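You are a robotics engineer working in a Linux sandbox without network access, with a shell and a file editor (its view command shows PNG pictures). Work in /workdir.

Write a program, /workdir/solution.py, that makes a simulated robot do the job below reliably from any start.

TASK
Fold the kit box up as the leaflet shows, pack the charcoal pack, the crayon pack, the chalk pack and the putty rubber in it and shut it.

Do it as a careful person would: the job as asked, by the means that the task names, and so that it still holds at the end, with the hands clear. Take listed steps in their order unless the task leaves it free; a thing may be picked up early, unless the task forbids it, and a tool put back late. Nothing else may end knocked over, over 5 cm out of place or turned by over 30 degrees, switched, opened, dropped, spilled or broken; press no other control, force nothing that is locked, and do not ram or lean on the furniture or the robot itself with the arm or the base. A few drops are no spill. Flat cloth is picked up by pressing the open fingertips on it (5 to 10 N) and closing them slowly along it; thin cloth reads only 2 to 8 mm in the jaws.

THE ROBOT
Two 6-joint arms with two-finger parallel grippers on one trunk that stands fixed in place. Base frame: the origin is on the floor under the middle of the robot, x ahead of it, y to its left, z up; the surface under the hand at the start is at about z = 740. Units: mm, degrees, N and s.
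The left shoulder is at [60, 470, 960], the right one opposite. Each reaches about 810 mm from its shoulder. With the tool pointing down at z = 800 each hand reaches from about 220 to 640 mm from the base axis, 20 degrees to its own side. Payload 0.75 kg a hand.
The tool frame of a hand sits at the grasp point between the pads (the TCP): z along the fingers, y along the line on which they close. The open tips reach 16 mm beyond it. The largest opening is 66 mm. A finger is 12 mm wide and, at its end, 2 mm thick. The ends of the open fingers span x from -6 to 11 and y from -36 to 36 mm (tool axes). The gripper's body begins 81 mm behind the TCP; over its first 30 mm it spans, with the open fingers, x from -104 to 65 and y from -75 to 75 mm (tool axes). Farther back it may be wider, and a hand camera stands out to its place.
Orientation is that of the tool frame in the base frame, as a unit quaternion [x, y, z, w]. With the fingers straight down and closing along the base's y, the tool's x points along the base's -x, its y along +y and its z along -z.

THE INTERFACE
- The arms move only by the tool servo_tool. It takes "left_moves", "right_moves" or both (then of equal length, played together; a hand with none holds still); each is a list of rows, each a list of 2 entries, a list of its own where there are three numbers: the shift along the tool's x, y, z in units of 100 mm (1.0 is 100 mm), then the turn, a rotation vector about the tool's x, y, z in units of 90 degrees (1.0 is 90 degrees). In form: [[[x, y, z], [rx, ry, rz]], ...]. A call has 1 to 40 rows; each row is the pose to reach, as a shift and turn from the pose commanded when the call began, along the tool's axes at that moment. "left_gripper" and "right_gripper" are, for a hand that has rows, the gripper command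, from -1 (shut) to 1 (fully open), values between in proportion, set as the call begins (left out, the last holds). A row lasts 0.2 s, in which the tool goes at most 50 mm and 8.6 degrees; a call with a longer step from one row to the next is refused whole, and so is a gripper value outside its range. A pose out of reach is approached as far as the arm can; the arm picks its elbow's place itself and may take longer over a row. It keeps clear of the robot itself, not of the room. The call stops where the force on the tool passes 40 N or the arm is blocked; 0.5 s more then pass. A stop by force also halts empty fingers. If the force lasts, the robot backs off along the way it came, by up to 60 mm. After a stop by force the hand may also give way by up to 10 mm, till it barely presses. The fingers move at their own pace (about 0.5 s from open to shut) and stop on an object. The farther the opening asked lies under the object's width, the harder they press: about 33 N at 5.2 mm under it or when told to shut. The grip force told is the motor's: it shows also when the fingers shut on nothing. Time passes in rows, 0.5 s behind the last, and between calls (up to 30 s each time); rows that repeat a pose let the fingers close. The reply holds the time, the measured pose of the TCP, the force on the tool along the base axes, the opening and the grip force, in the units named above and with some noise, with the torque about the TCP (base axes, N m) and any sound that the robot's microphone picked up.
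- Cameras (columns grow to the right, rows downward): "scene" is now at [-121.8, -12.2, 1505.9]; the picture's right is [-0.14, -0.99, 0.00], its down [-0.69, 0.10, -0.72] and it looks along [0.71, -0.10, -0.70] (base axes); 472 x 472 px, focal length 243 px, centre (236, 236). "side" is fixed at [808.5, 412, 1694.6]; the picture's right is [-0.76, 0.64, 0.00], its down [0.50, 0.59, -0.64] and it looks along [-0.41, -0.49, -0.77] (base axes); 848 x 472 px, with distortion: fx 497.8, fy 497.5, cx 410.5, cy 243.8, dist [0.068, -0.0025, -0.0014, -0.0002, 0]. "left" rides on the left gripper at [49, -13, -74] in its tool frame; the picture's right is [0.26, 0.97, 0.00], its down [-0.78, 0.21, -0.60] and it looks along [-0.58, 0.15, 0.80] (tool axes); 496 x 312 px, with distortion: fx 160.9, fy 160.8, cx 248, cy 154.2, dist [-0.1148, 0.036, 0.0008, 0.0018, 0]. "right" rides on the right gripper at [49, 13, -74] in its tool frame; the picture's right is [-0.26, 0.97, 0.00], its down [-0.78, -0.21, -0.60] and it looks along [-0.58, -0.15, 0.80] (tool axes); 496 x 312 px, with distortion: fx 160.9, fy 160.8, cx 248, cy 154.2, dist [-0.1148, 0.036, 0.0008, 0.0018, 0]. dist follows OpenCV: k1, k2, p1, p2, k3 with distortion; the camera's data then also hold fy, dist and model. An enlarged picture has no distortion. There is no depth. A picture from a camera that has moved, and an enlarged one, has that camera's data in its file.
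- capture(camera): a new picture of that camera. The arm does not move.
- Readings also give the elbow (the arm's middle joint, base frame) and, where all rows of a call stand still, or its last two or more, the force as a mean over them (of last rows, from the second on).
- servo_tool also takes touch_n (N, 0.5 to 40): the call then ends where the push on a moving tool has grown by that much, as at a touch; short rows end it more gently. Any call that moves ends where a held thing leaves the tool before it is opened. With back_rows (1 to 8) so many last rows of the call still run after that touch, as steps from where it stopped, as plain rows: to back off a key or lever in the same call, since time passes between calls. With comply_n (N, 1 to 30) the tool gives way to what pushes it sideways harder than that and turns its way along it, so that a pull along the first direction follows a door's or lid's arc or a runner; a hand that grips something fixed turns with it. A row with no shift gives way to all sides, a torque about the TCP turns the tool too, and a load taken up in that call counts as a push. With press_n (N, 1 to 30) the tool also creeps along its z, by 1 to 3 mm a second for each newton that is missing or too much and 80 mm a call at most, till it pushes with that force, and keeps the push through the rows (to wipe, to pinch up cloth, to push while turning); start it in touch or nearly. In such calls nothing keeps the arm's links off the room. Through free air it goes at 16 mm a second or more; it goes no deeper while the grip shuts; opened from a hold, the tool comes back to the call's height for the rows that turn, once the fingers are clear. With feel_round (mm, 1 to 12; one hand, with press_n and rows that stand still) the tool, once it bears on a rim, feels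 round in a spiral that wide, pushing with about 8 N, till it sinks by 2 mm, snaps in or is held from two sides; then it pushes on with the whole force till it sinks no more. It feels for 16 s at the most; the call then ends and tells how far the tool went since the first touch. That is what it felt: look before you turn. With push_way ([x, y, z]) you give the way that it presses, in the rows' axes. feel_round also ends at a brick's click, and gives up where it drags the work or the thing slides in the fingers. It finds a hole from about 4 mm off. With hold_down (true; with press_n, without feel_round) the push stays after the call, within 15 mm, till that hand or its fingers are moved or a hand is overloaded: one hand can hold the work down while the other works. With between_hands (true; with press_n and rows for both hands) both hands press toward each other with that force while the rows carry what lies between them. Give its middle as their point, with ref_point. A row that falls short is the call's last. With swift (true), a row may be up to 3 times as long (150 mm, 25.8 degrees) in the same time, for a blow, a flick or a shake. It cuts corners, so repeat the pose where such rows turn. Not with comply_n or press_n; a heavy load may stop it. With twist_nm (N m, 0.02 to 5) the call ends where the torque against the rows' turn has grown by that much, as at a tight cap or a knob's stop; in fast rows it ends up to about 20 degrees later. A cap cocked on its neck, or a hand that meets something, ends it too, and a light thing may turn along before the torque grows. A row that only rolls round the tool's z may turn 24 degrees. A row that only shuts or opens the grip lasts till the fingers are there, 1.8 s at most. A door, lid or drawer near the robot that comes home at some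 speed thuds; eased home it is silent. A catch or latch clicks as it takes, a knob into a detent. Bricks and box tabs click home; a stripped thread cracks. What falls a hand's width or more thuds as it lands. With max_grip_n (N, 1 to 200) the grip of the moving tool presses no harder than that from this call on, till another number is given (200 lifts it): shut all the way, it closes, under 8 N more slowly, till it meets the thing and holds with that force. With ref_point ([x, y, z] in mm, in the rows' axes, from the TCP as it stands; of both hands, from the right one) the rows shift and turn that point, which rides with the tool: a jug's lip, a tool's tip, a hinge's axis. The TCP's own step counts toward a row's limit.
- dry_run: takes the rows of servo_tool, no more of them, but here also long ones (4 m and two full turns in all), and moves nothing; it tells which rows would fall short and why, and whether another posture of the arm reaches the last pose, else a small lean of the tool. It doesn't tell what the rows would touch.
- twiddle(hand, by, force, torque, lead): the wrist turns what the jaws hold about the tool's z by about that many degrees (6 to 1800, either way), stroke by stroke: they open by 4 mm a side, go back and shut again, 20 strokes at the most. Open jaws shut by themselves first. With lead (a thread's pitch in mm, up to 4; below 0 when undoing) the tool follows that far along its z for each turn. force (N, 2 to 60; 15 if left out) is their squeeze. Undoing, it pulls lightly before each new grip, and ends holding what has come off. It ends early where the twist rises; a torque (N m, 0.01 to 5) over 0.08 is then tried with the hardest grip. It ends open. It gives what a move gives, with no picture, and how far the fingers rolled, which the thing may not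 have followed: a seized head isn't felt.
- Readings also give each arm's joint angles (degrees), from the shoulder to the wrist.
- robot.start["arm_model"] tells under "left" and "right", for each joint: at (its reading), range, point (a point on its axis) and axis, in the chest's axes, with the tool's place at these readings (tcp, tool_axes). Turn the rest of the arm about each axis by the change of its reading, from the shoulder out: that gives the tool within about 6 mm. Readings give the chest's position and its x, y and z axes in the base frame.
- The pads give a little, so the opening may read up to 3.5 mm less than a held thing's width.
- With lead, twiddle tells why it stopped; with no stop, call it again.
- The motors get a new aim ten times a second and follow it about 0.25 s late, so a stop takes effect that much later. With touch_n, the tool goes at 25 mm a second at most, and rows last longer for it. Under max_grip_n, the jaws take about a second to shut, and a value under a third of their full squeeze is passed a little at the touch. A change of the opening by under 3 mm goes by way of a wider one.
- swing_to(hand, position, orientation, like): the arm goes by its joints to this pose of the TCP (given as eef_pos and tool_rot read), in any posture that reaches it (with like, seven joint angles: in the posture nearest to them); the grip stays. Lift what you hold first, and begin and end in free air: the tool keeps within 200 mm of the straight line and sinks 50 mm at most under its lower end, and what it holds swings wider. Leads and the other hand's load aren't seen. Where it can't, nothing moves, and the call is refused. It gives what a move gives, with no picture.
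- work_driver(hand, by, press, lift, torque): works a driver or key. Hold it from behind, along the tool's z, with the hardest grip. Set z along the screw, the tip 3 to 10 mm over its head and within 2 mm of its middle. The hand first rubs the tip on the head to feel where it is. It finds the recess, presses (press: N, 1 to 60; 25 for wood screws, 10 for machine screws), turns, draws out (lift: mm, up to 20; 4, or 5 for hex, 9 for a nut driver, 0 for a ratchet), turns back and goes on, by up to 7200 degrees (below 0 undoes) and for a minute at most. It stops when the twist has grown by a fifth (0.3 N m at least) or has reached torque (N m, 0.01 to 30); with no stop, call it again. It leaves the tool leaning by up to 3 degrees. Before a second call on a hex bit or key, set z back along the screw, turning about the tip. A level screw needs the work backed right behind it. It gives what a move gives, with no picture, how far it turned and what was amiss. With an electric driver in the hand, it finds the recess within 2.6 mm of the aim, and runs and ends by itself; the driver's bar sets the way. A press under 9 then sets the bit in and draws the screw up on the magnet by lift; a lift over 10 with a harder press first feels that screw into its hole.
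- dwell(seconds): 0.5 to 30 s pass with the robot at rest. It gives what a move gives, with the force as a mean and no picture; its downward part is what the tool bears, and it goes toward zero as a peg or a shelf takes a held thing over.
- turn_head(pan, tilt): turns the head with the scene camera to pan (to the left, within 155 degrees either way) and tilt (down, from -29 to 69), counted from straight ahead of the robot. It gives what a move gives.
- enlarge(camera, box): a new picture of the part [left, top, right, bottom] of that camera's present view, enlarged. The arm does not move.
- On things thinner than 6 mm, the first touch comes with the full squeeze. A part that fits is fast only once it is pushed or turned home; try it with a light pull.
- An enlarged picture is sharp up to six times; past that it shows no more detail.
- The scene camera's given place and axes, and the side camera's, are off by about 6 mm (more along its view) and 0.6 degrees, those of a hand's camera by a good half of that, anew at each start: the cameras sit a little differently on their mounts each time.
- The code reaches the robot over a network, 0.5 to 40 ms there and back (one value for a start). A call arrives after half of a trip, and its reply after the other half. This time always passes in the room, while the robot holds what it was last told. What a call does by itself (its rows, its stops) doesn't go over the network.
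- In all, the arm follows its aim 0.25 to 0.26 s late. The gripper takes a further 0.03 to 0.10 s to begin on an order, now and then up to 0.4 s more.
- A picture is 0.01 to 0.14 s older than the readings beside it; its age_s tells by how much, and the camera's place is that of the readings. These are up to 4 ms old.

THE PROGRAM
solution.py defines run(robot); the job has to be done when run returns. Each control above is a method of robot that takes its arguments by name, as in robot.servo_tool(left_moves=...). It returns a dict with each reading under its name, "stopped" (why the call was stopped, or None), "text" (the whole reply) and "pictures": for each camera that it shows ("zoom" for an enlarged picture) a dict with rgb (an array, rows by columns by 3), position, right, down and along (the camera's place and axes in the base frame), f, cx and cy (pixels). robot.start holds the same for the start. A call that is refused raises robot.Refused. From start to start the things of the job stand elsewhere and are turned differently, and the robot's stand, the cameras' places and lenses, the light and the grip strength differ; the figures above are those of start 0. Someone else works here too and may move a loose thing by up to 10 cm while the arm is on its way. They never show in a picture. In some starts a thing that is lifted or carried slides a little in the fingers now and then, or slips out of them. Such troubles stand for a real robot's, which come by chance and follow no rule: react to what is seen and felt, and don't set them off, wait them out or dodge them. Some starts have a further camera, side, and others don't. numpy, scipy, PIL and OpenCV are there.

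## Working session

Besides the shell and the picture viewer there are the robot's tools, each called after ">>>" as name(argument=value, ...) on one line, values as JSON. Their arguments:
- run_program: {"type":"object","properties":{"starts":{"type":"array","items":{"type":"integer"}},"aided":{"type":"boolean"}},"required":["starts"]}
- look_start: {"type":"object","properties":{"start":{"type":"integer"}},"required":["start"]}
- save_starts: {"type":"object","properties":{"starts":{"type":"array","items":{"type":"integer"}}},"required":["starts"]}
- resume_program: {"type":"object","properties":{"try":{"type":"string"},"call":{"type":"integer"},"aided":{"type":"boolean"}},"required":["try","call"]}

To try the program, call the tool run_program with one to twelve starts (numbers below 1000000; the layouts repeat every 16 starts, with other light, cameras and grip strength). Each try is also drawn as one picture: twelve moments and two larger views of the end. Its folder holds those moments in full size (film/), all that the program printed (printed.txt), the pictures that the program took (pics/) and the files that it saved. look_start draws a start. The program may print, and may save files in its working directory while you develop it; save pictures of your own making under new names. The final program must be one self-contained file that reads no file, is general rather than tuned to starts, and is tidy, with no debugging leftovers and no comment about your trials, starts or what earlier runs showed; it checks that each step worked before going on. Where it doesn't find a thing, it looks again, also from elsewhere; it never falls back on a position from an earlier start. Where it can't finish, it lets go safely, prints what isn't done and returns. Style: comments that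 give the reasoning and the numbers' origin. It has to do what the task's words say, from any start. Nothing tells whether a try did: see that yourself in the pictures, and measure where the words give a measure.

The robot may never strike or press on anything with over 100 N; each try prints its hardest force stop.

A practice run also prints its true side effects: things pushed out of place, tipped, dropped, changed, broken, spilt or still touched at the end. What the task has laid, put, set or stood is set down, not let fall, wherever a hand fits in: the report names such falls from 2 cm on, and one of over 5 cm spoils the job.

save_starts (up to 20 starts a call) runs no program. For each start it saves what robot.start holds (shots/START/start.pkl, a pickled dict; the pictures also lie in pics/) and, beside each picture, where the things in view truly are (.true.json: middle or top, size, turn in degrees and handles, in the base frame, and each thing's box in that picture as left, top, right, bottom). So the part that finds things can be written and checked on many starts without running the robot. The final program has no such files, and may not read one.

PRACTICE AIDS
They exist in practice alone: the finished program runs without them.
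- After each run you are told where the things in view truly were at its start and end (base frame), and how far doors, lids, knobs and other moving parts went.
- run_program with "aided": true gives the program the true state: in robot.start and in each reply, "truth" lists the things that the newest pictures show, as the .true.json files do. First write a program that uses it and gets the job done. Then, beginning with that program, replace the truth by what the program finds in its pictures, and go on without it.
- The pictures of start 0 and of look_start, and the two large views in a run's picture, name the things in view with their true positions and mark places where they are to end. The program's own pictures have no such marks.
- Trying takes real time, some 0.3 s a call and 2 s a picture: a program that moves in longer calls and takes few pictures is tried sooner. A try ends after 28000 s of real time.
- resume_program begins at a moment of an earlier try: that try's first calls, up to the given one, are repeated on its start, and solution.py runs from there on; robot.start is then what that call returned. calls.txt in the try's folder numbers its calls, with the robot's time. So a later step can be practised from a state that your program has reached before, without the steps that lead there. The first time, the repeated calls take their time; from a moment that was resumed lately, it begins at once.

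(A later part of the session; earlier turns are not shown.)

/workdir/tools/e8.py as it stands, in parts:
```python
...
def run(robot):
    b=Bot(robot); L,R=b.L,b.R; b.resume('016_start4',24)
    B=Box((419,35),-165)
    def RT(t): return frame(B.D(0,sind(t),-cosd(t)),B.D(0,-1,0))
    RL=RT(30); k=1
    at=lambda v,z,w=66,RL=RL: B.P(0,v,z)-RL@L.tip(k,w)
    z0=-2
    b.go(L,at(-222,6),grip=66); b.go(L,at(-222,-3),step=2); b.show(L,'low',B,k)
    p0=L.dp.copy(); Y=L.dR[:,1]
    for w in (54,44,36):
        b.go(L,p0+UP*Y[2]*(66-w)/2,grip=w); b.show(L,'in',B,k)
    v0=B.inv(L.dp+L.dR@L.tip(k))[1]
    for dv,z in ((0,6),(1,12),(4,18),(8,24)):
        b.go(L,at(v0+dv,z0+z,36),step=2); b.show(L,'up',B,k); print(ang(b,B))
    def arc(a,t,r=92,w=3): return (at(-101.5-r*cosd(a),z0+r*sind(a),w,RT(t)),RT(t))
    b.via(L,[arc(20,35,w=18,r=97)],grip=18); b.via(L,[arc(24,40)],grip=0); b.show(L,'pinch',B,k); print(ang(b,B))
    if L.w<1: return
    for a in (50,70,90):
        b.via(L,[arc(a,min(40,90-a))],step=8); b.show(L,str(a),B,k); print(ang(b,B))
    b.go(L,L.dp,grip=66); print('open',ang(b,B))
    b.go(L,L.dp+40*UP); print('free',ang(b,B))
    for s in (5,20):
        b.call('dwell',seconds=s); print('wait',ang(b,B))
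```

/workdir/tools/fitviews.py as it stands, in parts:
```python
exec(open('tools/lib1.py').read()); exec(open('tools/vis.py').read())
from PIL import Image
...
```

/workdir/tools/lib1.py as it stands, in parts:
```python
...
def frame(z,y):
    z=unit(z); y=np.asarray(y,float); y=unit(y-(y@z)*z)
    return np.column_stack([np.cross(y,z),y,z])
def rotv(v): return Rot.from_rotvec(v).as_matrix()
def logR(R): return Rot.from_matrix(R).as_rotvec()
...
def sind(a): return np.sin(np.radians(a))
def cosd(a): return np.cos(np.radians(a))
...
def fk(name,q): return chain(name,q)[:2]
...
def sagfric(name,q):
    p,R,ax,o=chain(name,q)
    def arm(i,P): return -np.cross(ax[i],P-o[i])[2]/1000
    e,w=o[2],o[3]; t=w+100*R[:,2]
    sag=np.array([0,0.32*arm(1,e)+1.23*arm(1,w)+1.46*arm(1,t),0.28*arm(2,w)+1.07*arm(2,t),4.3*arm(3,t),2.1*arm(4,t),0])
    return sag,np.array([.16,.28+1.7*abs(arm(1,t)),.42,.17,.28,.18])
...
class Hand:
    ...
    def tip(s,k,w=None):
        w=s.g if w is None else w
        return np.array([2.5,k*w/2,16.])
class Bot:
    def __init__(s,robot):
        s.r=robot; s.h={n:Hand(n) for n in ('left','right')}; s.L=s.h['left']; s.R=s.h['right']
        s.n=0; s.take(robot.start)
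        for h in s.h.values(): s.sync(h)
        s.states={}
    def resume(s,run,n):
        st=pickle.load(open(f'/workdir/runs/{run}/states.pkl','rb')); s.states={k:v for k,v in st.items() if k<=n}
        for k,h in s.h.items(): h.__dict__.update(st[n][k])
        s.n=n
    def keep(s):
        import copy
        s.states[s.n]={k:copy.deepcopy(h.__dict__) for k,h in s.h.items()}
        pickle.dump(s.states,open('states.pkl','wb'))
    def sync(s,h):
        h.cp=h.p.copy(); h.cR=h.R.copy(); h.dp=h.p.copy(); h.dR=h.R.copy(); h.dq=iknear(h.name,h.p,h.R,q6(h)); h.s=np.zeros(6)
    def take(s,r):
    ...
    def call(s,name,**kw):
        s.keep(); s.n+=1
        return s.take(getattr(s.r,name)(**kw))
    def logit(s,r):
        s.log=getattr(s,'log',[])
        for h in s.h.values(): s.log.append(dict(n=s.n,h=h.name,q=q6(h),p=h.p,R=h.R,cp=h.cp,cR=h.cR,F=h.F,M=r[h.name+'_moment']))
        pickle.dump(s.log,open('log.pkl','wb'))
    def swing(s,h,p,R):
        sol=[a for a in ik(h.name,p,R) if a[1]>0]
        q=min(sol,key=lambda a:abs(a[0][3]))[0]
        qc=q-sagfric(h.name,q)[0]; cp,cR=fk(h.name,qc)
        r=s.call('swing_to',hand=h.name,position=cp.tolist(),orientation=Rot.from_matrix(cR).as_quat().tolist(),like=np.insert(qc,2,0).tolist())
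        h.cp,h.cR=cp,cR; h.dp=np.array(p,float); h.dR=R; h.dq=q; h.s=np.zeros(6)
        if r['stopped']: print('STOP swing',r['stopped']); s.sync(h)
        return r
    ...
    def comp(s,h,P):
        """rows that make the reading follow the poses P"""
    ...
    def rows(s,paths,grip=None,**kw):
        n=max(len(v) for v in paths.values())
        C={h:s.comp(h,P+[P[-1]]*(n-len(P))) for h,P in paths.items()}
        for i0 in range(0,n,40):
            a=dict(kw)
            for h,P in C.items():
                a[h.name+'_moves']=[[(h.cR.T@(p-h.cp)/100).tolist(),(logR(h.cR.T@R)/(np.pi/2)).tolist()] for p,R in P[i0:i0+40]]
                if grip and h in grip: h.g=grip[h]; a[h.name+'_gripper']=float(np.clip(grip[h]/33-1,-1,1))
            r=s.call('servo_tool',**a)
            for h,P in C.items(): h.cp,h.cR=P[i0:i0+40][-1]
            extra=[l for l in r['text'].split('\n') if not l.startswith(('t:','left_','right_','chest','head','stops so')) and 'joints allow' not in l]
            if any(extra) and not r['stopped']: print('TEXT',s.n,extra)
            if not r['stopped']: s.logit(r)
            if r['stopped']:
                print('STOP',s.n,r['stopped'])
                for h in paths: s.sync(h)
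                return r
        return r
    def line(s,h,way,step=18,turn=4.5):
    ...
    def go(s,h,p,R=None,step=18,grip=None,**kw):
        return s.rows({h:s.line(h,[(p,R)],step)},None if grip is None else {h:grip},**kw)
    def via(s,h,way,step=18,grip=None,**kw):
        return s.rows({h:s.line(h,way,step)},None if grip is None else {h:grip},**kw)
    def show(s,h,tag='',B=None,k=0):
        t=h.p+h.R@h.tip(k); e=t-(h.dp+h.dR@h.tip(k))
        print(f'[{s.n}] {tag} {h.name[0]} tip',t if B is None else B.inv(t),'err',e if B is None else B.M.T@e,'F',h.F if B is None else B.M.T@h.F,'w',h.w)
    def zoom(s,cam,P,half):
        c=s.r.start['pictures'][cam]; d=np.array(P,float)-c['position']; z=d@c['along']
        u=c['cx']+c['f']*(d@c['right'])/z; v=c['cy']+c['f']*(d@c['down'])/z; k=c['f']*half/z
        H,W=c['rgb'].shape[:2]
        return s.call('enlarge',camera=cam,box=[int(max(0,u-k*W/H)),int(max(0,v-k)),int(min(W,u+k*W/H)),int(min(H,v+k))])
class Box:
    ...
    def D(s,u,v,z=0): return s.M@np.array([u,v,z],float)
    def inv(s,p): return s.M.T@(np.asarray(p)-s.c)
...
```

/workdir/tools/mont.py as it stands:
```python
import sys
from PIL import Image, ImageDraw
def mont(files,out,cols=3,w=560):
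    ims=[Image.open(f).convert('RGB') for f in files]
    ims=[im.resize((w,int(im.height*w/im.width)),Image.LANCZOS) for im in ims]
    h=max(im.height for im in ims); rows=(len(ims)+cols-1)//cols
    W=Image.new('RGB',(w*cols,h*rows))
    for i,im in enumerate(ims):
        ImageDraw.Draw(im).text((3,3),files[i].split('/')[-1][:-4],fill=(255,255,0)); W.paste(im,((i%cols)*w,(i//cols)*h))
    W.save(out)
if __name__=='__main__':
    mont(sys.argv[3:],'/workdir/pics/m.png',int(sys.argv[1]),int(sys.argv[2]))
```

```bash
cd /workdir && python - <<'E'
s=open('tools/lib1.py').read()
s=s.replace("c=s.r.start['pictures'][cam]; d=","c=s.cams[cam]; d=")
s=s.replace("H,W=c['rgb'].shape[:2]","H,W=c['shape']")
s=s.replace("        s.states={}\n","        s.states={}; s.cams={k:dict({a:v for a,v in c.items() if a!='rgb'},shape=c['rgb'].shape[:2]) for k,c in robot.start.get('pictures',{}).items()}\n")
s=s.replace("        s.n=n\n","        s.n=n; s.cams=st.get(-1) or {k:dict(c,shape=c['rgb'].shape[:2]) for k,c in pickle.load(open('/workdir/shots/%s/start.pkl'%run.split('start')[1],'rb'))['pictures'].items()}\n")
s=s.replace("        pickle.dump(s.states,","        s.states[-1]=s.cams\n        pickle.dump(s.states,")
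s=s.replace("""        s.keep(); s.n+=1
        return s.take(getattr(s.r,name)(**kw))""","""        s.n+=1; r=s.take(getattr(s.r,name)(**kw)); s.keep()
        return r""")
s=s.replace("""s.sync(h)
        return r
    def jline""","""s.sync(h)
        s.keep(); return r
    def jline""")
s=s.replace("""                for h in paths: s.sync(h)
                return r
        return r""","""                for h in paths: s.sync(h)
                break
        s.keep(); return r""")
s=s.replace("            if not r['stopped']: s.logit(r)\n","")
open('tools/lib1.py','w').write(s)
s=open('tools/e8.py').read()
a=s.index("    z0=-2"); c=s.index("    for dv,z in")
s=s[:a]+"    z0=-2; b.sync(R); b.go(R,R.dp-8*UP,step=4); b.show(R,'',B)\n    v0=-215\n"+s[c:]
s=s.replace("b.resume('016_start4',24)","b.resume('017_start4',29); b.n=30").replace("Box((419,35),-165)","Box((424,33),-165)").replace("((0,6),(1,12),(4,18),(8,24))","((3,13),(6,19),(10,25))")
s=s.replace("    B=Box(","    L.dp=L.p.copy(); L.cp,L.cR=b.comp(L,[(L.p,L.R)])[0]\n    B=Box(")
open('tools/e8.py','w').write(s)
E
cat tools/lib1.py tools/e8.py > solution.py; python - <<'E'
import pickle,numpy as np
np.set_printoptions(precision=1,suppress=True)
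st=pickle.load(open('/workdir/runs/017_start4/states.pkl','rb'))
for n in (28,29): print({k:(v['cp'],v['dp'],v['p']) for k,v in st[n].items()})
E
```

```text
{'left': (array([374. , 227.3, 764.6]), array([369.3, 230.2, 759.9]), array([371.5, 231.3, 762.8])), 'right': (array([412.3, -23.8, 734.8]), array([409.7, -23.7, 732.2]), array([418. , -17.5, 752.5]))}
{'left': (array([371.9, 232.9, 760.8]), array([368.8, 232.2, 766.9]), array([371.9, 232.9, 760.8])), 'right': (array([412.3, -23.8, 734.8]), array([409.7, -23.7, 732.2]), array([418.7, -17.6, 752.9]))}
```

```bash
cd /workdir && sed -i 's/^    L.dp=L.p.copy(); L.cp/    b.take(robot.start); L.dp=L.p.copy(); L.cp/' tools/e8.py && cat tools/lib1.py tools/e8.py > solution.py
```

```text
(no output)
```

>>> resume_program(try="017_start4", call=30, aided=true)

```text
start 4: the program ran to its end; ended at 68 s after 24 calls; force stops 1, the hardest at 40 N; side effects: none; picture: runs/018_start4/film.png
truly, at the start (base frame, mm): kit box middle [412.0, 35.0, 741.0], turned -165.0 degrees; charcoal pack middle [512.0, 430.0, 749.0], turned -65.0 degrees; kit box inside top [413.0, 33.0, 743.0], turned -165.0 degrees; crayon pack middle [650.0, 365.0, 748.0], turned 138.0 degrees; chalk pack middle [631.0, -557.0, 750.0], turned 45.0 degrees; putty rubber middle [500.0, -499.0, 749.0], turned 42.0 degrees; kit box front wall middle [378.0, 158.0, 741.0], turned to -0.0 degrees (shut 90.0, open 0.0); kit box wall top middle [370.0, 187.0, 741.0], turned to -0.0 degrees (shut 90.0, open 0.0); kit box right lid wing middle [371.0, -241.0, 741.0], turned to 0.0 degrees (shut 90.0, open 0.0); kit box right back ear middle [328.0, -121.0, 741.0], turned to 0.0 degrees (shut 90.0, open 0.0); kit box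 inner wall middle [362.0, 215.0, 741.0], turned to 0.0 degrees (shut 90.0, open 0.0); kit box lid middle [479.0, -207.0, 741.0], turned to 0.0 degrees (shut 90.0, open 0.0); kit box left front ear middle [497.0, 190.0, 741.0], turned to -0.0 degrees (shut 90.0, open 0.0); kit box back wall middle [447.0, -89.0, 741.0], turned to -0.0 degrees (shut 90.0, open 0.0); kit box right front ear middle [260.0, 125.0, 741.0], turned to -0.0 degrees (shut 90.0, open 0.0); kit box left side middle [531.0, 68.0, 741.0], turned to 0.0 degrees (shut 90.0, open 0.0)
truly, at the end (base frame, mm): kit box middle [450.0, -28.0, 742.0], turned -159.0 degrees; charcoal pack middle [512.0, 430.0, 749.0], turned -65.0 degrees; kit box inside top [451.0, -30.0, 743.0], turned -159.0 degrees; crayon pack middle [650.0, 365.0, 748.0], turned 138.0 degrees; chalk pack middle [631.0, -557.0, 750.0], turned 45.0 degrees; putty rubber middle [500.0, -499.0, 749.0], turned 42.0 degrees; kit box right side middle [336.0, -73.0, 742.0], turned to 0.4 degrees (shut 90.0, open 0.0); kit box front wall middle [404.0, 91.0, 746.0], turned to 10.8 degrees (shut 90.0, open 0.0); kit box left side middle [565.0, 17.0, 742.0], turned to 1.2 degrees (shut 90.0, open 0.0); kit box inner wall middle [382.0, 145.0, 757.0], turned to -0.2 degrees (shut 90.0, open 0.0); kit box wall top middle [393.0, 118.0, 752.0], turned to -0.4 degrees (shut 90.0, open 0.0); kit box back wall middle [497.0, -148.0, 742.0], turned to -0.0 degrees (shut 90.0, open 0.0); kit box right front ear middle [289.0, 46.0, 742.0], turned to -0.0 degrees (shut 90.0, open 0.0); kit box left front ear middle [518.0, 135.0, 742.0], turned to 0.2 degrees (shut 90.0, open 0.0); kit box right back ear middle [382.0, -192.0, 742.0], turned to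 1.2 degrees (shut 90.0, open 0.0); kit box left back ear middle [611.0, -102.0, 743.0], turned to 1.2 degrees (shut 90.0, open 0.0)
truly, parts that move: kit box front wall turns from 90 (shut) to 0 (open) degrees: -0 at the start, -0 to 36.4 on the way, 10.8 at the end; kit box wall top turns from 90 (shut) to 0 (open) degrees: -0 at the start, -0.4 to 12.2 on the way, -0.4 at the end; kit box right lid wing turns from 90 (shut) to 0 (open) degrees: 0 at the start, 0 to 0 on the way, 0 at the end; kit box right back ear turns from 90 (shut) to 0 (open) degrees: 0 at the start, 0 to 3 on the way, 1.2 at the end; kit box inner wall turns from 90 (shut) to 0 (open) degrees: 0 at the start, -0.2 to 11.7 on the way, -0.2 at the end; kit box lid turns from 90 (shut) to 0 (open) degrees: 0 at the start, 0 to 0 on the way, 0 at the end; kit box left front ear turns from 90 (shut) to 0 (open) degrees: -0 at the start, -0 to 0.2 on the way, 0.2 at the end; kit box back wall turns from 90 (shut) to 0 (open) degrees: -0 at the start, -0 to 3.2 on the way, -0 at the end
[31]  r tip [ 8.7 34.8  4.8] err [-5.5 -2.6 11.5] F [8.8 4.7 4. ] w 0.0
[32] up l tip [   1.8 -211.9   10.8] err [ 2.2  0.1 -0.2] F [-4.6  3.3 -6.9] w 35.7
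({'inner wall': 2, 'wall top': 2, 'back wall': 1, 'front wall': 3, 'right back ear': 1, 'left back ear': 1}, [424.0, 32.0, 744.0], -165.0, 1)
[34] up l tip [   3.4 -209.3   16.5] err [ 3.8 -0.3 -0.5] F [-3.8  2.6 -6.5] w 35.7
({'inner wall': 2, 'wall top': 2, 'back wall': 1, 'front wall': 3, 'right back ear': 1, 'left back ear': 1}, [424.0, 29.0, 746.0], -164.0, 2)
[36] up l tip [   6.1 -207.8   20.8] err [ 6.6 -2.7 -2.1] F [ 0.5 -0.4 -5.9] w 35.7
({'inner wall': 2, 'wall top': 2, 'back wall': 1, 'front wall': 3, 'right back ear': 1, 'left back ear': 1}, [423.0, 27.0, 748.0], -164.0, 3)
[39] pinch l tip [   8.  -186.7   34.5] err [ 8.  -2.3 -1.9] F [-0.4  1.5  3.4] w 4.0
({'inner wall': 6, 'wall top': 7, 'front wall': 8, 'back wall': 2, 'left side': 1, 'right back ear': 1, 'left back ear': 2}, [429.0, 13.0, 747.0], -164.0, 2)
[41] 50 l tip [   6.2 -162.6   66.4] err [ 6.2 -3.1 -3. ] F [-0.2 -1.7 -5.7] w 2.1
({'inner wall': 10, 'wall top': 11, 'front wall': 21, 'back wall': 3, 'left side': 1, 'right back ear': 3, 'left back ear': 3}, [434.0, 6.0, 747.0], -163.0, 3)
[43] 70 l tip [   6.4 -134.3   83. ] err [ 6.4 -2.8 -2. ] F [ 5.5 -8.1  0.7] w 2.3
({'inner wall': 12, 'wall top': 12, 'front wall': 34, 'back wall': 1, 'left side': 1, 'right back ear': 1, 'left back ear': 1}, [437.0, -4.0, 746.0], -161.0, 2)
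[45] 90 l tip [   4.9 -103.2   87.8] err [ 4.9 -3.2 -2.2] F [  4.8 -10.1  -0.2] w 2.8
({'inner wall': 10, 'wall top': 11, 'front wall': 36, 'left side': 1, 'back wall': 2, 'right back ear': 2, 'left back ear': 2}, [450.0, -28.0, 745.0], -159.0, 2)
open ({'front wall': 11, 'left side': 1, 'right back ear': 1, 'left back ear': 1}, [450.0, -28.0, 742.0], -159.0, 0)
free ({'front wall': 11, 'left side': 1, 'right back ear': 1, 'left back ear': 1}, [450.0, -28.0, 742.0], -159.0, 0)
wait ({'front wall': 11, 'left side': 1, 'right back ear': 1, 'left back ear': 1}, [450.0, -28.0, 742.0], -159.0, 0)
wait ({'front wall': 11, 'left side': 1, 'right back ear': 1, 'left back ear': 1}, [450.0, -28.0, 742.0], -159.0, 0)
```

```bash
cd /workdir && tail -2 runs/018_start4/calls.txt; cat > tools/e9.py <<'E'
def ang(b,B):
    r=b.zoom('side',B.P(0,-110,30),110); T={t['name']:t for t in r['truth']}
    return {k[8:]:(round(t['now'])) for k,t in T.items() if 'now' in t and abs(t['now'])>1.5},T.get('kit box',{}).get('centre'),T.get('kit box',{}).get('yaw'),T.get('kit box',{}).get('tilt')
def run(robot):
    b=Bot(robot); L,R=b.L,b.R; b.resume('018_start4',54)
    B=Box((450,-28),-159)
    def RT(t): return frame(B.D(0,sind(t),-cosd(t)),B.D(0,-1,0))
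    RR=frame(B.D(-0.1,-0.3,-1),B.D(-1,0.5,0)); RR=frame(RR[:,2],np.cross(RR[:,2],UP))
    P=B.P(40,60,0)-RR@R.tip(0)
    b.go(R,R.dp+60*UP); b.swing(R,P+60*UP,RR); b.go(R,P+8*UP,grip=0); b.go(R,P-14*UP+B.D(3,5,0),step=4); b.show(R,'',B)
    at=lambda v,z,t: (B.P(0,v,z)-RT(t)@L.tip(0),RT(t))
    b.swing(L,*at(-240,80,45)); b.via(L,[at(-240,10,45)],grip=0)
    b.via(L,[at(-190,10,45),at(-150,15,45)],step=6); print(ang(b,B)); b.show(L,'',B)
    def arc(a,t=45): return at(-101.5-42*cosd(a)-3,42*sind(a),t)
    for top,wait in ((60,0),(90,0),(90,30),(115,0),(115,30),(140,0)):
        b.via(L,[arc(a) for a in list(range(30,top,15))+[top]],step=8); print('held',top,ang(b,B)); b.show(L,'',B)
        if wait: b.call('dwell',seconds=wait)
        b.via(L,[arc(a) for a in range(top-15,20,-15)]+[at(-160,25,45)],step=8); print('   released',wait,ang(b,B))
    b.call('dwell',seconds=30); print('wait',ang(b,B))
E
cat tools/lib1.py tools/e9.py > solution.py
```

```text
53 68.2 s dwell
54 68.2 s enlarge
```

>>> resume_program(try="018_start4", call=54, aided=true)

```text
start 4: the program ran to its end; ended at 210 s after 36 calls; force stops 0; side effects: kit box is still touched; picture: runs/019_start4/film.png
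truly, at the start (base frame, mm): kit box middle [412.0, 35.0, 741.0], turned -165.0 degrees; charcoal pack middle [512.0, 430.0, 749.0], turned -65.0 degrees; kit box inside top [413.0, 33.0, 743.0], turned -165.0 degrees; crayon pack middle [650.0, 365.0, 748.0], turned 138.0 degrees; chalk pack middle [631.0, -557.0, 750.0], turned 45.0 degrees; putty rubber middle [500.0, -499.0, 749.0], turned 42.0 degrees; kit box front wall middle [378.0, 158.0, 741.0], turned to -0.0 degrees (shut 90.0, open 0.0); kit box wall top middle [370.0, 187.0, 741.0], turned to -0.0 degrees (shut 90.0, open 0.0); kit box right lid wing middle [371.0, -241.0, 741.0], turned to 0.0 degrees (shut 90.0, open 0.0); kit box right back ear middle [328.0, -121.0, 741.0], turned to 0.0 degrees (shut 90.0, open 0.0); kit box inner wall middle [362.0, 215.0, 741.0], turned to 0.0 degrees (shut 90.0, open 0.0); kit box lid middle [479.0, -207.0, 741.0], turned to 0.0 degrees (shut 90.0, open 0.0); kit box left front ear middle [497.0, 190.0, 741.0], turned to -0.0 degrees (shut 90.0, open 0.0); kit box back wall middle [447.0, -89.0, 741.0], turned to -0.0 degrees (shut 90.0, open 0.0); kit box right front ear middle [260.0, 125.0, 741.0], turned to -0.0 degrees (shut 90.0, open 0.0); kit box left side middle [531.0, 68.0, 741.0], turned to 0.0 degrees (shut 90.0, open 0.0)
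truly, at the end (base frame, mm): kit box middle [462.0, -34.0, 741.0], turned -160.0 degrees; charcoal pack middle [512.0, 430.0, 749.0], turned -65.0 degrees; kit box inside top [462.0, -35.0, 743.0], turned -160.0 degrees; crayon pack middle [650.0, 365.0, 748.0], turned 138.0 degrees; chalk pack middle [631.0, -557.0, 750.0], turned 45.0 degrees; putty rubber middle [500.0, -499.0, 749.0], turned 42.0 degrees; kit box inner wall middle [409.0, 110.0, 806.0], turned to -35.2 degrees (shut 90.0, open 0.0); kit box wall top middle [417.0, 86.0, 792.0], turned to -2.2 degrees (shut 90.0, open 0.0); kit box back wall middle [506.0, -154.0, 741.0], turned to 0.1 degrees (shut 90.0, open 0.0); kit box front wall middle [422.0, 73.0, 765.0], turned to 62.5 degrees (shut 90.0, open 0.0); kit box right back ear middle [391.0, -196.0, 742.0], turned to 1.1 degrees (shut 90.0, open 0.0); kit box right side middle [346.0, -77.0, 742.0], turned to 0.3 degrees (shut 90.0, open 0.0); kit box left front ear middle [533.0, 129.0, 742.0], turned to 0.2 degrees (shut 90.0, open 0.0); kit box right front ear middle [302.0, 43.0, 742.0], turned to 0.2 degrees (shut 90.0, open 0.0); kit box left back ear middle [621.0, -111.0, 742.0], turned to 1.0 degrees (shut 90.0, open 0.0); kit box left side middle [577.0, 9.0, 742.0], turned to 1.0 degrees (shut 90.0, open 0.0)
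truly, parts that move: kit box front wall turns from 90 (shut) to 0 (open) degrees: -0 at the start, -0 to 124.3 on the way, 62.5 at the end; kit box wall top turns from 90 (shut) to 0 (open) degrees: -0 at the start, -14.9 to 12.2 on the way, -2.2 at the end; kit box right lid wing turns from 90 (shut) to 0 (open) degrees: 0 at the start, 0 to 0 on the way, 0 at the end; kit box right back ear turns from 90 (shut) to 0 (open) degrees: 0 at the start, 0 to 3 on the way, 1.1 at the end; kit box inner wall turns from 90 (shut) to 0 (open) degrees: 0 at the start, -91.1 to 11.7 on the way, -35.2 at the end; kit box lid turns from 90 (shut) to 0 (open) degrees: 0 at the start, -0.1 to 0 on the way, -0.1 at the end; kit box left front ear turns from 90 (shut) to 0 (open) degrees: -0 at the start, -0 to 0.2 on the way, 0.2 at the end; kit box back wall turns from 90 (shut) to 0 (open) degrees: -0 at the start, -0 to 3.2 on the way, 0.1 at the end
[58]  r tip [37.8 60.5 -0.1] err [-5.2 -4.5 13.9] F [-0.2 -0.3 20.3] w 0.0
({'inner wall': -79, 'wall top': -15, 'front wall': 61}, [462.0, -36.0, 741.0], -160.0, 0)
[62]  l tip [  -8.9 -156.3   11.2] err [-8.9 -6.3 -3.8] F [  0.5 -13.    4.6] w 0.0
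held 60 ({'inner wall': -91, 'wall top': -11, 'front wall': 96}, [462.0, -36.0, 741.0], -160.0, 0)
[64]  l tip [  -5.8 -128.5   35.6] err [-5.8 -3.  -0.7] F [-1.3 -6.5 -3.9] w 0.0
   released 0 ({'inner wall': -37, 'wall top': -3, 'front wall': 54}, [462.0, -36.0, 741.0], -160.0, 0)
held 90 ({'inner wall': -27, 'front wall': 82}, [462.0, -36.0, 741.0], -160.0, 0)
[68]  l tip [  -0.4 -105.9   40.2] err [-0.4 -1.4 -1.8] F [ 2.7 -8.   3.6] w 0.0
   released 0 ({'inner wall': -32, 'wall top': -2, 'front wall': 52}, [462.0, -36.0, 741.0], -160.0, 0)
held 90 ({'inner wall': -27, 'front wall': 82}, [462.0, -36.0, 741.0], -160.0, 0)
[72]  l tip [  -0.6 -106.1   40.7] err [-0.6 -1.6 -1.3] F [ 3.2 -9.5  3.1] w 0.0
   released 30 ({'inner wall': -32, 'wall top': -2, 'front wall': 53}, [462.0, -35.0, 741.0], -160.0, 0)
held 115 ({'wall top': -2, 'front wall': 94, 'inner wall': -35}, [462.0, -35.0, 741.0], -160.0, 0)
[77]  l tip [ -1.5 -89.   36.4] err [-1.5 -2.2 -1.6] F [  2.9 -10.5   6.1] w 0.0
   released 0 ({'inner wall': -33, 'wall top': -2, 'front wall': 53}, [462.0, -35.0, 741.0], -160.0, 0)
held 115 ({'wall top': -2, 'front wall': 97, 'inner wall': -35}, [462.0, -35.0, 741.0], -160.0, 0)
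[81]  l tip [ -1.1 -87.7  37.6] err [-1.1 -1.  -0.4] F [  2.7 -11.3   5.4] w 0.0
   released 30 ({'inner wall': -35, 'wall top': -2, 'front wall': 58}, [462.0, -34.0, 741.0], -160.0, 0)
held 140 ({'front wall': 124, 'wall top': -2, 'inner wall': -35}, [462.0, -34.0, 741.0], -160.0, 0)
[86]  l tip [ -1.4 -71.   30. ] err [-1.4  1.3  3. ] F [ 1.8 -9.   6.5] w 0.0
   released 0 ({'inner wall': -35, 'wall top': -2, 'front wall': 62}, [462.0, -34.0, 741.0], -160.0, 0)
wait ({'inner wall': -35, 'wall top': -2, 'front wall': 62}, [462.0, -34.0, 741.0], -160.0, 0)
```

```bash
cd /workdir && python tools/mont.py 4 460 $(ls runs/019_start4/pics/*zoom.png | sed -n '1,5p;8p;12,13p')
```

```text
(no output)
```

View /workdir/pics/m.png

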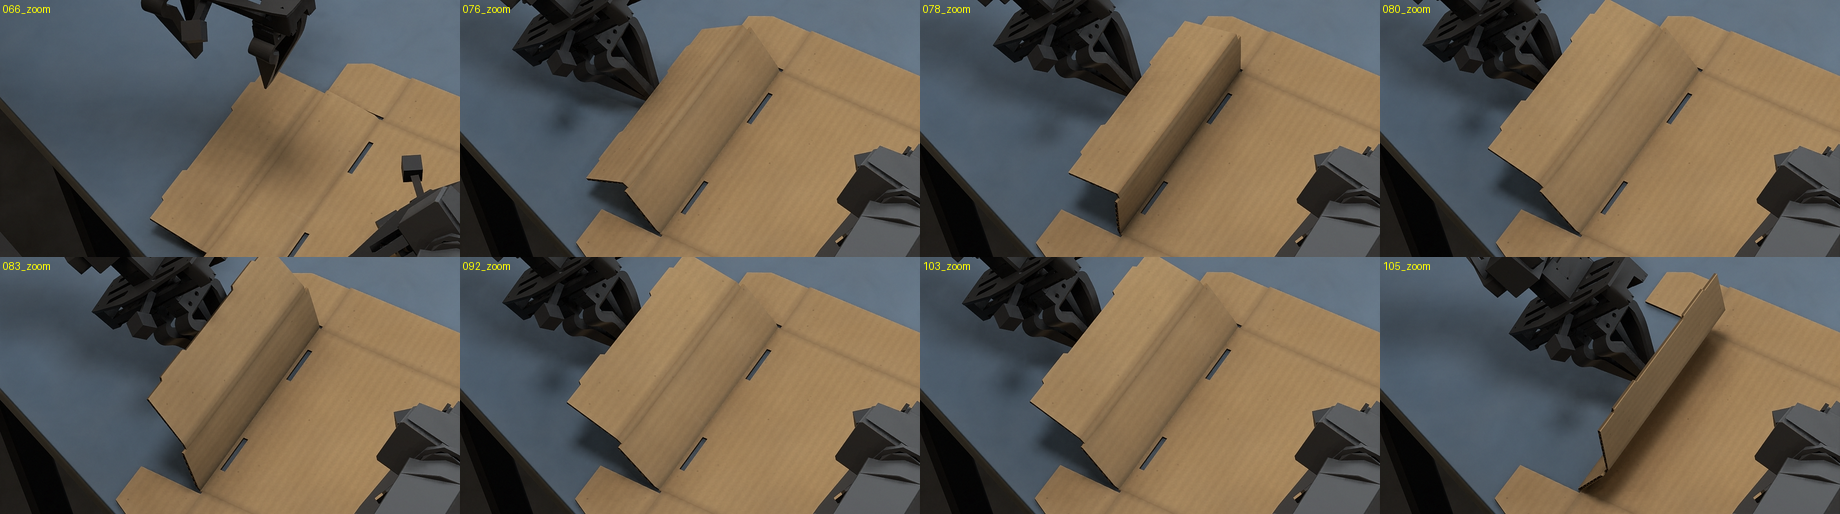

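```bash
cd /workdir && tail -1 runs/019_start4/calls.txt; cat > tools/e10.py <<'E'
def ang(b,B):
    r=b.zoom('side',B.P(0,-110,30),110); T={t['name']:t for t in r['truth']}
    return {k[8:]:(round(t['now'])) for k,t in T.items() if 'now' in t and abs(t['now'])>1.5},T.get('kit box',{}).get('centre'),T.get('kit box',{}).get('tilt')
def run(robot):
    b=Bot(robot); L,R=b.L,b.R; b.resume('019_start4',90)
    B=Box((462,-34),-160)
    def RT(t): return frame(B.D(0,sind(t),-cosd(t)),B.D(0,-1,0))
    at=lambda v,z,t: (B.P(0,v,z)-RT(t)@L.tip(0),RT(t))
    def arc(a): return at(-101.5-40*cosd(a)+3,40*sind(a)-1,45 if a<125 else 45-(a-125)*.4)
    for top,wait in ((130,0),(130,30),(145,0),(145,30),(160,0),(160,30),(175,0),(175,5),(175,30)):
        b.via(L,[arc(a) for a in list(range(50,top,15))+[top]],step=8); x=ang(b,B); F=B.M.T@L.F
        if wait: b.call('dwell',seconds=wait)
        b.via(L,[arc(a) for a in range(top-15,40,-15)]+[at(-150,25,45)],step=8); print(top,'held',x,F,wait,'s ->',ang(b,B)[0])
    for i in range(3): b.call('dwell',seconds=30); print('wait',ang(b,B))
E
cat tools/lib1.py tools/e10.py > solution.py
```

```text
90 210.1 s enlarge
```

>>> resume_program(try="019_start4", call=90, aided=true)

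```text
start 4: the program ran to its end; ended at 505 s after 47 calls; force stops 0; side effects: kit box is still touched; picture: runs/020_start4/film.png
truly, at the start (base frame, mm): kit box middle [412.0, 35.0, 741.0], turned -165.0 degrees; charcoal pack middle [512.0, 430.0, 749.0], turned -65.0 degrees; kit box inside top [413.0, 33.0, 743.0], turned -165.0 degrees; crayon pack middle [650.0, 365.0, 748.0], turned 138.0 degrees; chalk pack middle [631.0, -557.0, 750.0], turned 45.0 degrees; putty rubber middle [500.0, -499.0, 749.0], turned 42.0 degrees; kit box front wall middle [378.0, 158.0, 741.0], turned to -0.0 degrees (shut 90.0, open 0.0); kit box wall top middle [370.0, 187.0, 741.0], turned to -0.0 degrees (shut 90.0, open 0.0); kit box right lid wing middle [371.0, -241.0, 741.0], turned to 0.0 degrees (shut 90.0, open 0.0); kit box right back ear middle [328.0, -121.0, 741.0], turned to 0.0 degrees (shut 90.0, open 0.0); kit box inner wall middle [362.0, 215.0, 741.0], turned to 0.0 degrees (shut 90.0, open 0.0); kit box lid middle [479.0, -207.0, 741.0], turned to 0.0 degrees (shut 90.0, open 0.0); kit box left front ear middle [497.0, 190.0, 741.0], turned to -0.0 degrees (shut 90.0, open 0.0); kit box back wall middle [447.0, -89.0, 741.0], turned to -0.0 degrees (shut 90.0, open 0.0); kit box right front ear middle [260.0, 125.0, 741.0], turned to -0.0 degrees (shut 90.0, open 0.0); kit box left side middle [531.0, 68.0, 741.0], turned to 0.0 degrees (shut 90.0, open 0.0)
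truly, at the end (base frame, mm): kit box middle [463.0, -34.0, 741.0], turned -161.0 degrees; charcoal pack middle [512.0, 430.0, 749.0], turned -65.0 degrees; kit box inside top [464.0, -35.0, 743.0], turned -161.0 degrees; crayon pack middle [650.0, 365.0, 748.0], turned 138.0 degrees; chalk pack middle [631.0, -557.0, 750.0], turned 45.0 degrees; putty rubber middle [500.0, -499.0, 749.0], turned 42.0 degrees; kit box back wall middle [506.0, -155.0, 741.0], turned to 0.1 degrees (shut 90.0, open 0.0); kit box inner wall middle [421.0, 87.0, 819.0], turned to -36.0 degrees (shut 90.0, open 0.0); kit box wall top middle [427.0, 69.0, 798.0], turned to -2.8 degrees (shut 90.0, open 0.0); kit box front wall middle [429.0, 65.0, 768.0], turned to 82.9 degrees (shut 90.0, open 0.0); kit box right back ear middle [389.0, -195.0, 742.0], turned to 0.9 degrees (shut 90.0, open 0.0); kit box right side middle [347.0, -74.0, 742.0], turned to 0.1 degrees (shut 90.0, open 0.0); kit box left front ear middle [537.0, 127.0, 742.0], turned to 0.1 degrees (shut 90.0, open 0.0); kit box right front ear middle [305.0, 46.0, 742.0], turned to 0.1 degrees (shut 90.0, open 0.0); kit box left back ear middle [621.0, -114.0, 742.0], turned to 0.7 degrees (shut 90.0, open 0.0); kit box left side middle [580.0, 7.0, 742.0], turned to 0.0 degrees (shut 90.0, open 0.0)
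truly, parts that move: kit box front wall turns from 90 (shut) to 0 (open) degrees: -0 at the start, -0 to 140.7 on the way, 82.9 at the end; kit box wall top turns from 90 (shut) to 0 (open) degrees: -0 at the start, -15.3 to -0 on the way, -2.8 at the end; kit box right lid wing turns from 90 (shut) to 0 (open) degrees: 0 at the start, 0 to 0 on the way, 0 at the end; kit box right back ear turns from 90 (shut) to 0 (open) degrees: 0 at the start, 0 to 1.3 on the way, 0.9 at the end; kit box inner wall turns from 90 (shut) to 0 (open) degrees: 0 at the start, -88.8 to 0 on the way, -36 at the end; kit box lid turns from 90 (shut) to 0 (open) degrees: 0 at the start, -0.1 to 0 on the way, -0.1 at the end; kit box left front ear turns from 90 (shut) to 0 (open) degrees: -0 at the start, -0 to 0.2 on the way, 0.1 at the end; kit box back wall turns from 90 (shut) to 0 (open) degrees: -0 at the start, -0 to 0.1 on the way, 0.1 at the end
130 held ({'front wall': 134, 'wall top': -2, 'inner wall': -35}, [462.0, -34.0, 741.0], 0) [  3.7 -11.    4.9] 0 s -> {'inner wall': -35, 'wall top': -2, 'front wall': 68}
130 held ({'front wall': 135, 'wall top': -2, 'inner wall': -35}, [462.0, -34.0, 741.0], 0) [  3.6 -10.3   4.7] 30 s -> {'inner wall': -35, 'wall top': -2, 'front wall': 81}
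TEXT 100 ['left hand out of reach, approached as far as the arm can: row 16 (row 16: joint 6 at its end (1 is at the shoulder); short by 5.0 mm and 3.0 degrees)']
145 held ({'front wall': 138, 'wall top': -2, 'inner wall': -35}, [462.0, -33.0, 741.0], 0) [  4.3 -11.3   4. ] 0 s -> {'inner wall': -35, 'wall top': -3, 'front wall': 81}
145 held ({'front wall': 137, 'wall top': -3, 'inner wall': -35}, [462.0, -33.0, 741.0], 0) [  2.2 -10.5   4.3] 30 s -> {'inner wall': -35, 'front wall': 82, 'wall top': -3}
TEXT 109 ['left hand out of reach, approached as far as the arm can: row 18 (row 18: joint 6 at its end (1 is at the shoulder); short by 6.0 mm and 4.0 degrees)']
160 held ({'front wall': 138, 'wall top': -3, 'inner wall': -35}, [462.0, -33.0, 741.0], 0) [  1.7 -10.6   5.1] 0 s -> {'inner wall': -35, 'wall top': -3, 'front wall': 82}
160 held ({'front wall': 139, 'wall top': -3, 'inner wall': -35}, [462.0, -33.0, 741.0], 0) [ 1.8 -9.6  7.3] 30 s -> {'inner wall': -36, 'wall top': -3, 'front wall': 83}
TEXT 118 ['left hand out of reach, approached as far as the arm can: row 20 (row 20: joint 6 at its end (1 is at the shoulder); short by 5.0 mm and 4.0 degrees)']
175 held ({'front wall': 139, 'wall top': -3, 'inner wall': -35}, [462.0, -34.0, 741.0], 0) [  1.6 -10.2   6.8] 0 s -> {'inner wall': -36, 'wall top': -3, 'front wall': 83}
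175 held ({'front wall': 140, 'wall top': -3, 'inner wall': -36}, [462.0, -34.0, 741.0], 0) [  5.2 -15.2   7.8] 5 s -> {'inner wall': -36, 'wall top': -3, 'front wall': 83}
175 held ({'front wall': 140, 'wall top': -3, 'inner wall': -36}, [463.0, -34.0, 741.0], 0) [  3.1 -13.6   7.6] 30 s -> {'inner wall': -36, 'wall top': -3, 'front wall': 83}
wait ({'inner wall': -36, 'wall top': -3, 'front wall': 83}, [463.0, -34.0, 741.0], 0)
wait ({'inner wall': -36, 'wall top': -3, 'front wall': 83}, [463.0, -34.0, 741.0], 0)
wait ({'inner wall': -36, 'wall top': -3, 'front wall': 83}, [463.0, -34.0, 741.0], 0)
```

```bash
cd /workdir && python tools/mont.py 3 600 $(ls runs/020_start4/pics/*zoom.png | tail -21 | sed -n '3p;11p;17p')
```

```text
(no output)
```

View /workdir/pics/m.png

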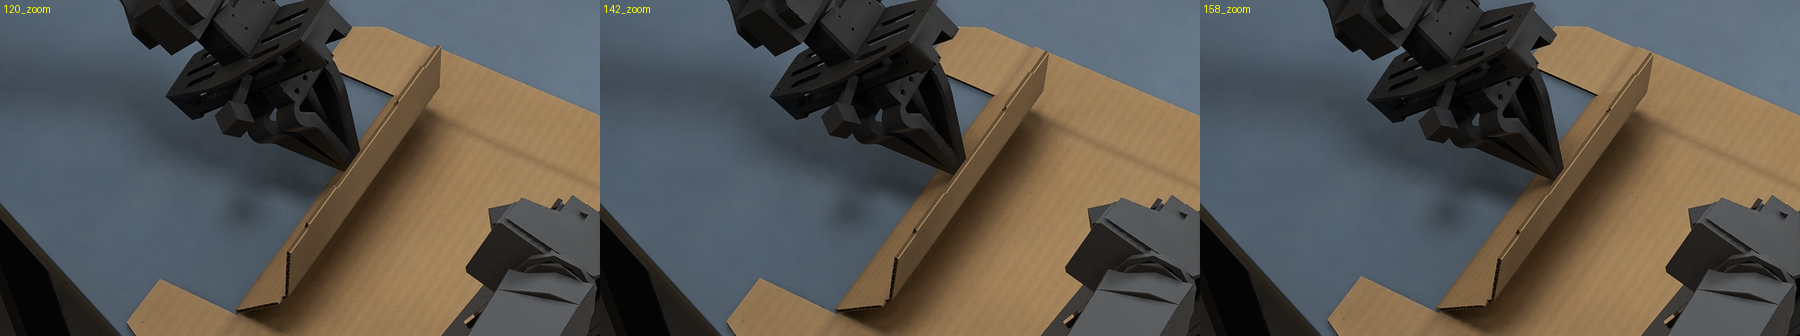

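```bash
cd /workdir && python - <<'E'
exec(open('tools/lib1.py').read())
st=pickle.load(open('runs/020_start4/states.pkl','rb')); B=Box((462,-34),-160)
for n in sorted(st):
    if n>90:
        h=st[n]['left']; t=B.inv(h['p']+h['R']@[2.5,0,16]); d=B.inv(h['dp']+h['dR']@[2.5,0,16])
        if d[1]>-100 and n%2: print(n,t,d,B.M.T@h['F'],h['q'])
E
```

```text
91 [ -1.2 -75.1  27.2] [  0.  -72.8  29.6] [  3.7 -11.    4.9] [ 41.9  40.8   0.   97.3 -97.8 -18.7 166.9]
95 [ -1.3 -75.   26.6] [  0.  -72.8  29.6] [  3.6 -10.3   4.7] [ 41.9  40.8   0.   97.2 -98.1 -18.7 167.4]
97 [ -1.5 -72.5  26.1] [  0.  -72.8  29.6] [ 0.4 -3.2  2.7] [ 42.   41.2   0.   96.6 -98.6 -18.6 167.8]
101 [ -1.3 -72.8  25.8] [  0.  -65.7  21.9] [  4.3 -11.3   4. ] [  42.2   41.1    0.    95.6 -106.8  -18.5  174.2]
105 [ -2.9 -73.4  26.2] [  0.  -65.7  21.9] [  2.2 -10.5   4.3] [  42.    41.1    0.    95.8 -105.2  -18.6  174.1]
109 [ -2.9 -73.1  25.3] [  0.  -60.9  12.7] [  1.7 -10.6   5.1] [  42.    41.3    0.    95.7 -104.8  -18.4  173.9]
113 [ -2.5 -72.9  25.1] [  0.  -60.9  12.7] [ 1.8 -9.6  7.3] [  42.1   41.3    0.    95.8 -104.5  -18.4  174. ]
115 [ -2.9 -71.2  24.1] [  0.  -60.9  12.7] [ 0.5 -7.7  6.4] [  42.2   41.6    0.    95.4 -105.   -18.1  174.1]
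119 [ -2.  -72.4  24.6] [ -0.  -58.7   2.5] [  1.6 -10.2   6.8] [  42.3   41.3    0.    95.6 -105.6  -18.1  174.1]
123 [ -0.8 -75.2  21.3] [ -0.  -58.7   2.5] [  5.2 -15.2   7.8] [  42.2   41.4    0.    96.  -105.6  -18.3  174.1]
127 [ -0.7 -74.8  22. ] [ -0.  -58.7   2.5] [  3.1 -13.6   7.6] [  42.3   41.4    0.    96.1 -104.9  -18.   174.1]
129 [ -1.7 -73.2  21.7] [ -0.  -58.7   2.5] [  2.2 -10.    7. ] [  42.4   41.6    0.    95.5 -106.9  -17.9  174.2]
```

```bash
cd /workdir && cat tools/e6.py | head -40; cat > tools/fitarm.py <<'E'
exec(open('tools/lib1.py').read())
from scipy.optimize import least_squares
np.set_printoptions(precision=2)
D=pickle.load(open('/tmp/views.pkl','rb'))
for run,log in D.items():
  for h in ('left','right'):
    V=[d for d in log if d['h']==h and d['n']>0.55*d['of'] and d['n']>60]
    def grav(q): return sagfric(h,q)[0]
    def res(x,mode):
        out=[]
        for d in V:
            q=d['q']; p0,R0=fk(h,q)
            dq=x[:6]+(x[12:18]*grav(q) if mode>0 else 0)+(x[18:24]*d['s'] if mode>1 else 0)+(x[24:30]*np.sign(grav(q)) if mode>2 else 0)
            p,R=fk(h,q+dq); tip=p+R@[2.5,0,16]; tip0=p0+R0@[2.5,0,16]
            E=R@rotv(np.radians(x[9:12]))@R0.T
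            out.append(np.r_[tip-tip0+R@x[6:9]-d['x'][:3],np.degrees(logR(E@rotv(np.radians(d['x'][3:])).T))])
        return np.array(out)
    for mode in (0,1,2):
        sg=np.r_[[3]*6,[3]*3,[.5]*3,[1]*6,[.3]*6,[.3]*6]
        W=np.array([1/np.hypot(d['sd'],[.3,.3,.3,.1,.1,.1]) for d in V])
        s=least_squares(lambda x:np.r_[(res(x,mode)*W).ravel(),x/sg],np.zeros(30),loss='soft_l1')
        r=res(s.x,mode); print(run,h,len(V),mode,'med',np.median(np.abs(r),0),'off',s.x[:6],'cam',s.x[6:12],s.x[12:18] if mode else '',s.x[18:24] if mode>1 else '')
E
python tools/fitarm.py
```

```text
def run(robot):
    b=Bot(robot); L,R=b.L,b.R; rng=np.random.default_rng(2); log=[]
    T={t['name']:t for t in robot.start['truth']}; B=Box(T['kit box']['centre'],T['kit box']['yaw'])
    b.swing(L,[330,450,930],DOWN); b.swing(R,[330,-450,930],DOWN)
    b.call('turn_head',pan=0,tilt=55); r=b.zoom('scene',B.P(0,90),330)
    r=b.call('capture',camera='scene')
    for h,sg in ((L,1),(R,-1)):
        for k in range(16):
            while True:
                p=B.P(rng.uniform(-130,80),rng.uniform(-200,380),rng.uniform(75,130))
                z=unit([rng.uniform(-.5,.9),-sg*rng.uniform(-.3,1.1),-1]); a=rng.uniform(-2.2,2.2)
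                Rr=frame(z,[np.sin(a),np.cos(a),0]); s=ik(h.name,p,Rr)
                if not(s and s[0][1]>15 and s[0][0][4]>20 and abs(s[0][0][3])<95 and p[0]>310 and p[0]<490): continue
                if (p-200*z)[0]<300: continue
                c=p+Rr@[49,0,-74]; d=Rr@[-.58,0,.8]; hit=B.inv(c+d*(740-c[2])/min(d[2],-.01))
                if d[2]<-.6 and abs(hit[0])<170 and -200<hit[1]<380: break
            b.go(h,h.dp+[0,0,max(0,880-h.dp[2])]) if ik(h.name,h.dp+[0,0,max(0,880-h.dp[2])],h.dR) else None
            b.jgo(h,p,Rr,grip=66); r=b.call('capture',camera=h.name)
            log.append(dict(h=h.name,q=q6(h),p=h.p,R=h.R,s=h.s.copy(),pic=r['pictures'][h.name]))
        b.jgo(h,[330,450*sg,930],DOWN)
    pickle.dump(log,open('views.pkl','wb'))
014_start4 left 7 0 med [0.61 0.49 0.31 0.09 0.07 0.05] off [-1.18 -0.22 -0.06  2.95  1.37  2.73] cam [-0.58  5.57  2.27 -0.05  0.1  -0.06]  
014_start4 left 7 1 med [0.48 0.37 0.18 0.1  0.08 0.08] off [-1.19  0.16 -0.13  2.98  1.45  2.72] cam [-0.44  5.5   1.8  -0.01  0.08 -0.06] [-0.   -0.17 -0.16  0.34 -0.31  0.  ] 
014_start4 left 7 2 med [0.43 0.23 0.08 0.06 0.08 0.04] off [-1.22  0.2  -0.11  3.06  1.34  2.67] cam [-0.09  5.41  1.76 -0.01  0.11 -0.06] [ 0.   -0.19 -0.16  0.22 -0.16  0.  ] [-0.01  0.    0.   -0.12 -0.14  0.  ]
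014_start4 right 5 0 med [0.28 0.06 0.81 0.28 0.29 0.17] off [-1.36 -0.17  0.19  3.76 -0.27 -3.21] cam [-1.08  3.94 -4.51 -0.34  0.02 -0.07]  
014_start4 right 5 1 med [0.39 0.21 0.25 0.3  0.29 0.16] off [-1.35 -0.95  0.18  3.72 -0.23 -3.19] cam [-1.13  3.95 -4.26 -0.36 -0.01 -0.06] [ 0.    0.6  -0.04  0.03  0.08  0.  ] 
014_start4 right 5 2 med [0.25 0.02 0.34 0.22 0.23 0.1 ] off [-1.35 -0.91  0.01  3.77  0.07 -3.13] cam [-1.01  3.12 -2.55 -0.27 -0.04 -0.06] [ 0.    0.48 -0.07 -0.03 -0.04 -0.  ] [ 0.    0.16  0.16 -0.12 -0.02  0.03]
014_start13 left 14 0 med [0.57 1.02 0.64 0.1  0.25 0.07] off [-0.01 -0.62  0.83  1.2  -1.66 -1.79] cam [ 5.64  0.49  0.16  0.16 -0.14  0.04]  
014_start13 left 14 1 med [0.49 1.05 0.34 0.1  0.17 0.08] off [-0.01 -1.07  0.88  1.29 -1.74 -1.81] cam [ 5.55  0.24  1.08  0.15 -0.11  0.04] [-0.    0.16  0.48  1.    0.01  0.  ] 
014_start13 left 14 2 med [0.58 0.81 0.46 0.12 0.18 0.05] off [-0.02 -0.97  0.94  1.33 -1.77 -1.8 ] cam [ 5.63  0.36  0.99  0.14 -0.1   0.04] [ 0.    0.1   0.37  1.16 -0.13  0.  ] [-0.03 -0.03 -0.06 -0.04 -0.04 -0.06]
014_start13 right 12 0 med [0.59 0.62 0.64 0.17 0.29 0.12] off [ 1.3   1.04 -0.97 -3.48  0.73  1.29] cam [-1.33  2.58  1.75 -0.08 -0.13  0.03]  
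014_start13 right 12 1 med [0.62 0.51 0.57 0.18 0.22 0.11] off [ 1.31  1.11 -1.09 -3.55  0.72  1.33] cam [-1.33  2.58  1.5  -0.07 -0.1   0.03] [ 0.   -0.03  0.34 -0.73  0.01  0.  ] 
014_start13 right 12 2 med [0.55 0.43 0.64 0.18 0.2  0.07] off [ 1.35  1.24 -1.11 -3.53  0.63  1.31] cam [-1.27  2.35  0.86 -0.07 -0.08  0.03] [-0.   -0.06  0.28 -0.57 -0.07 -0.  ] [-0.06 -0.02 -0.05  0.06  0.04 -0.08]
```

>>> save_starts(starts=[100,117,134,151,168,185,202,219,236,253,270,287,304,321,338,355])

```text
shots/100: start.pkl, pics/000_scene.true.json, pics/000_right.true.json, pics/000_left.true.json, pics/000_side.true.json
shots/117: start.pkl, pics/000_scene.true.json, pics/000_right.true.json, pics/000_left.true.json, pics/000_side.true.json
shots/134: start.pkl, pics/000_scene.true.json, pics/000_right.true.json, pics/000_left.true.json, pics/000_side.true.json
shots/151: start.pkl, pics/000_scene.true.json, pics/000_right.true.json, pics/000_left.true.json, pics/000_side.true.json
shots/168: start.pkl, pics/000_scene.true.json, pics/000_right.true.json, pics/000_left.true.json, pics/000_side.true.json
shots/185: start.pkl, pics/000_scene.true.json, pics/000_right.true.json, pics/000_left.true.json, pics/000_side.true.json
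shots/202: start.pkl, pics/000_scene.true.json, pics/000_right.true.json, pics/000_left.true.json, pics/000_side.true.json
shots/219: start.pkl, pics/000_scene.true.json, pics/000_right.true.json, pics/000_left.true.json, pics/000_side.true.json
shots/236: start.pkl, pics/000_scene.true.json, pics/000_right.true.json, pics/000_left.true.json, pics/000_side.true.json
shots/253: start.pkl, pics/000_scene.true.json, pics/000_right.true.json, pics/000_left.true.json, pics/000_side.true.json
shots/270: start.pkl, pics/000_scene.true.json, pics/000_right.true.json, pics/000_left.true.json, pics/000_side.true.json
shots/287: start.pkl, pics/000_scene.true.json, pics/000_right.true.json, pics/000_left.true.json, pics/000_side.true.json
shots/304: start.pkl, pics/000_scene.true.json, pics/000_right.true.json, pics/000_left.true.json, pics/000_side.true.json
shots/321: start.pkl, pics/000_scene.true.json, pics/000_right.true.json, pics/000_left.true.json, pics/000_side.true.json
shots/338: start.pkl, pics/000_scene.true.json, pics/000_right.true.json, pics/000_left.true.json, pics/000_side.true.json
shots/355: start.pkl, pics/000_scene.true.json, pics/000_right.true.json, pics/000_left.true.json, pics/000_side.true.json
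```

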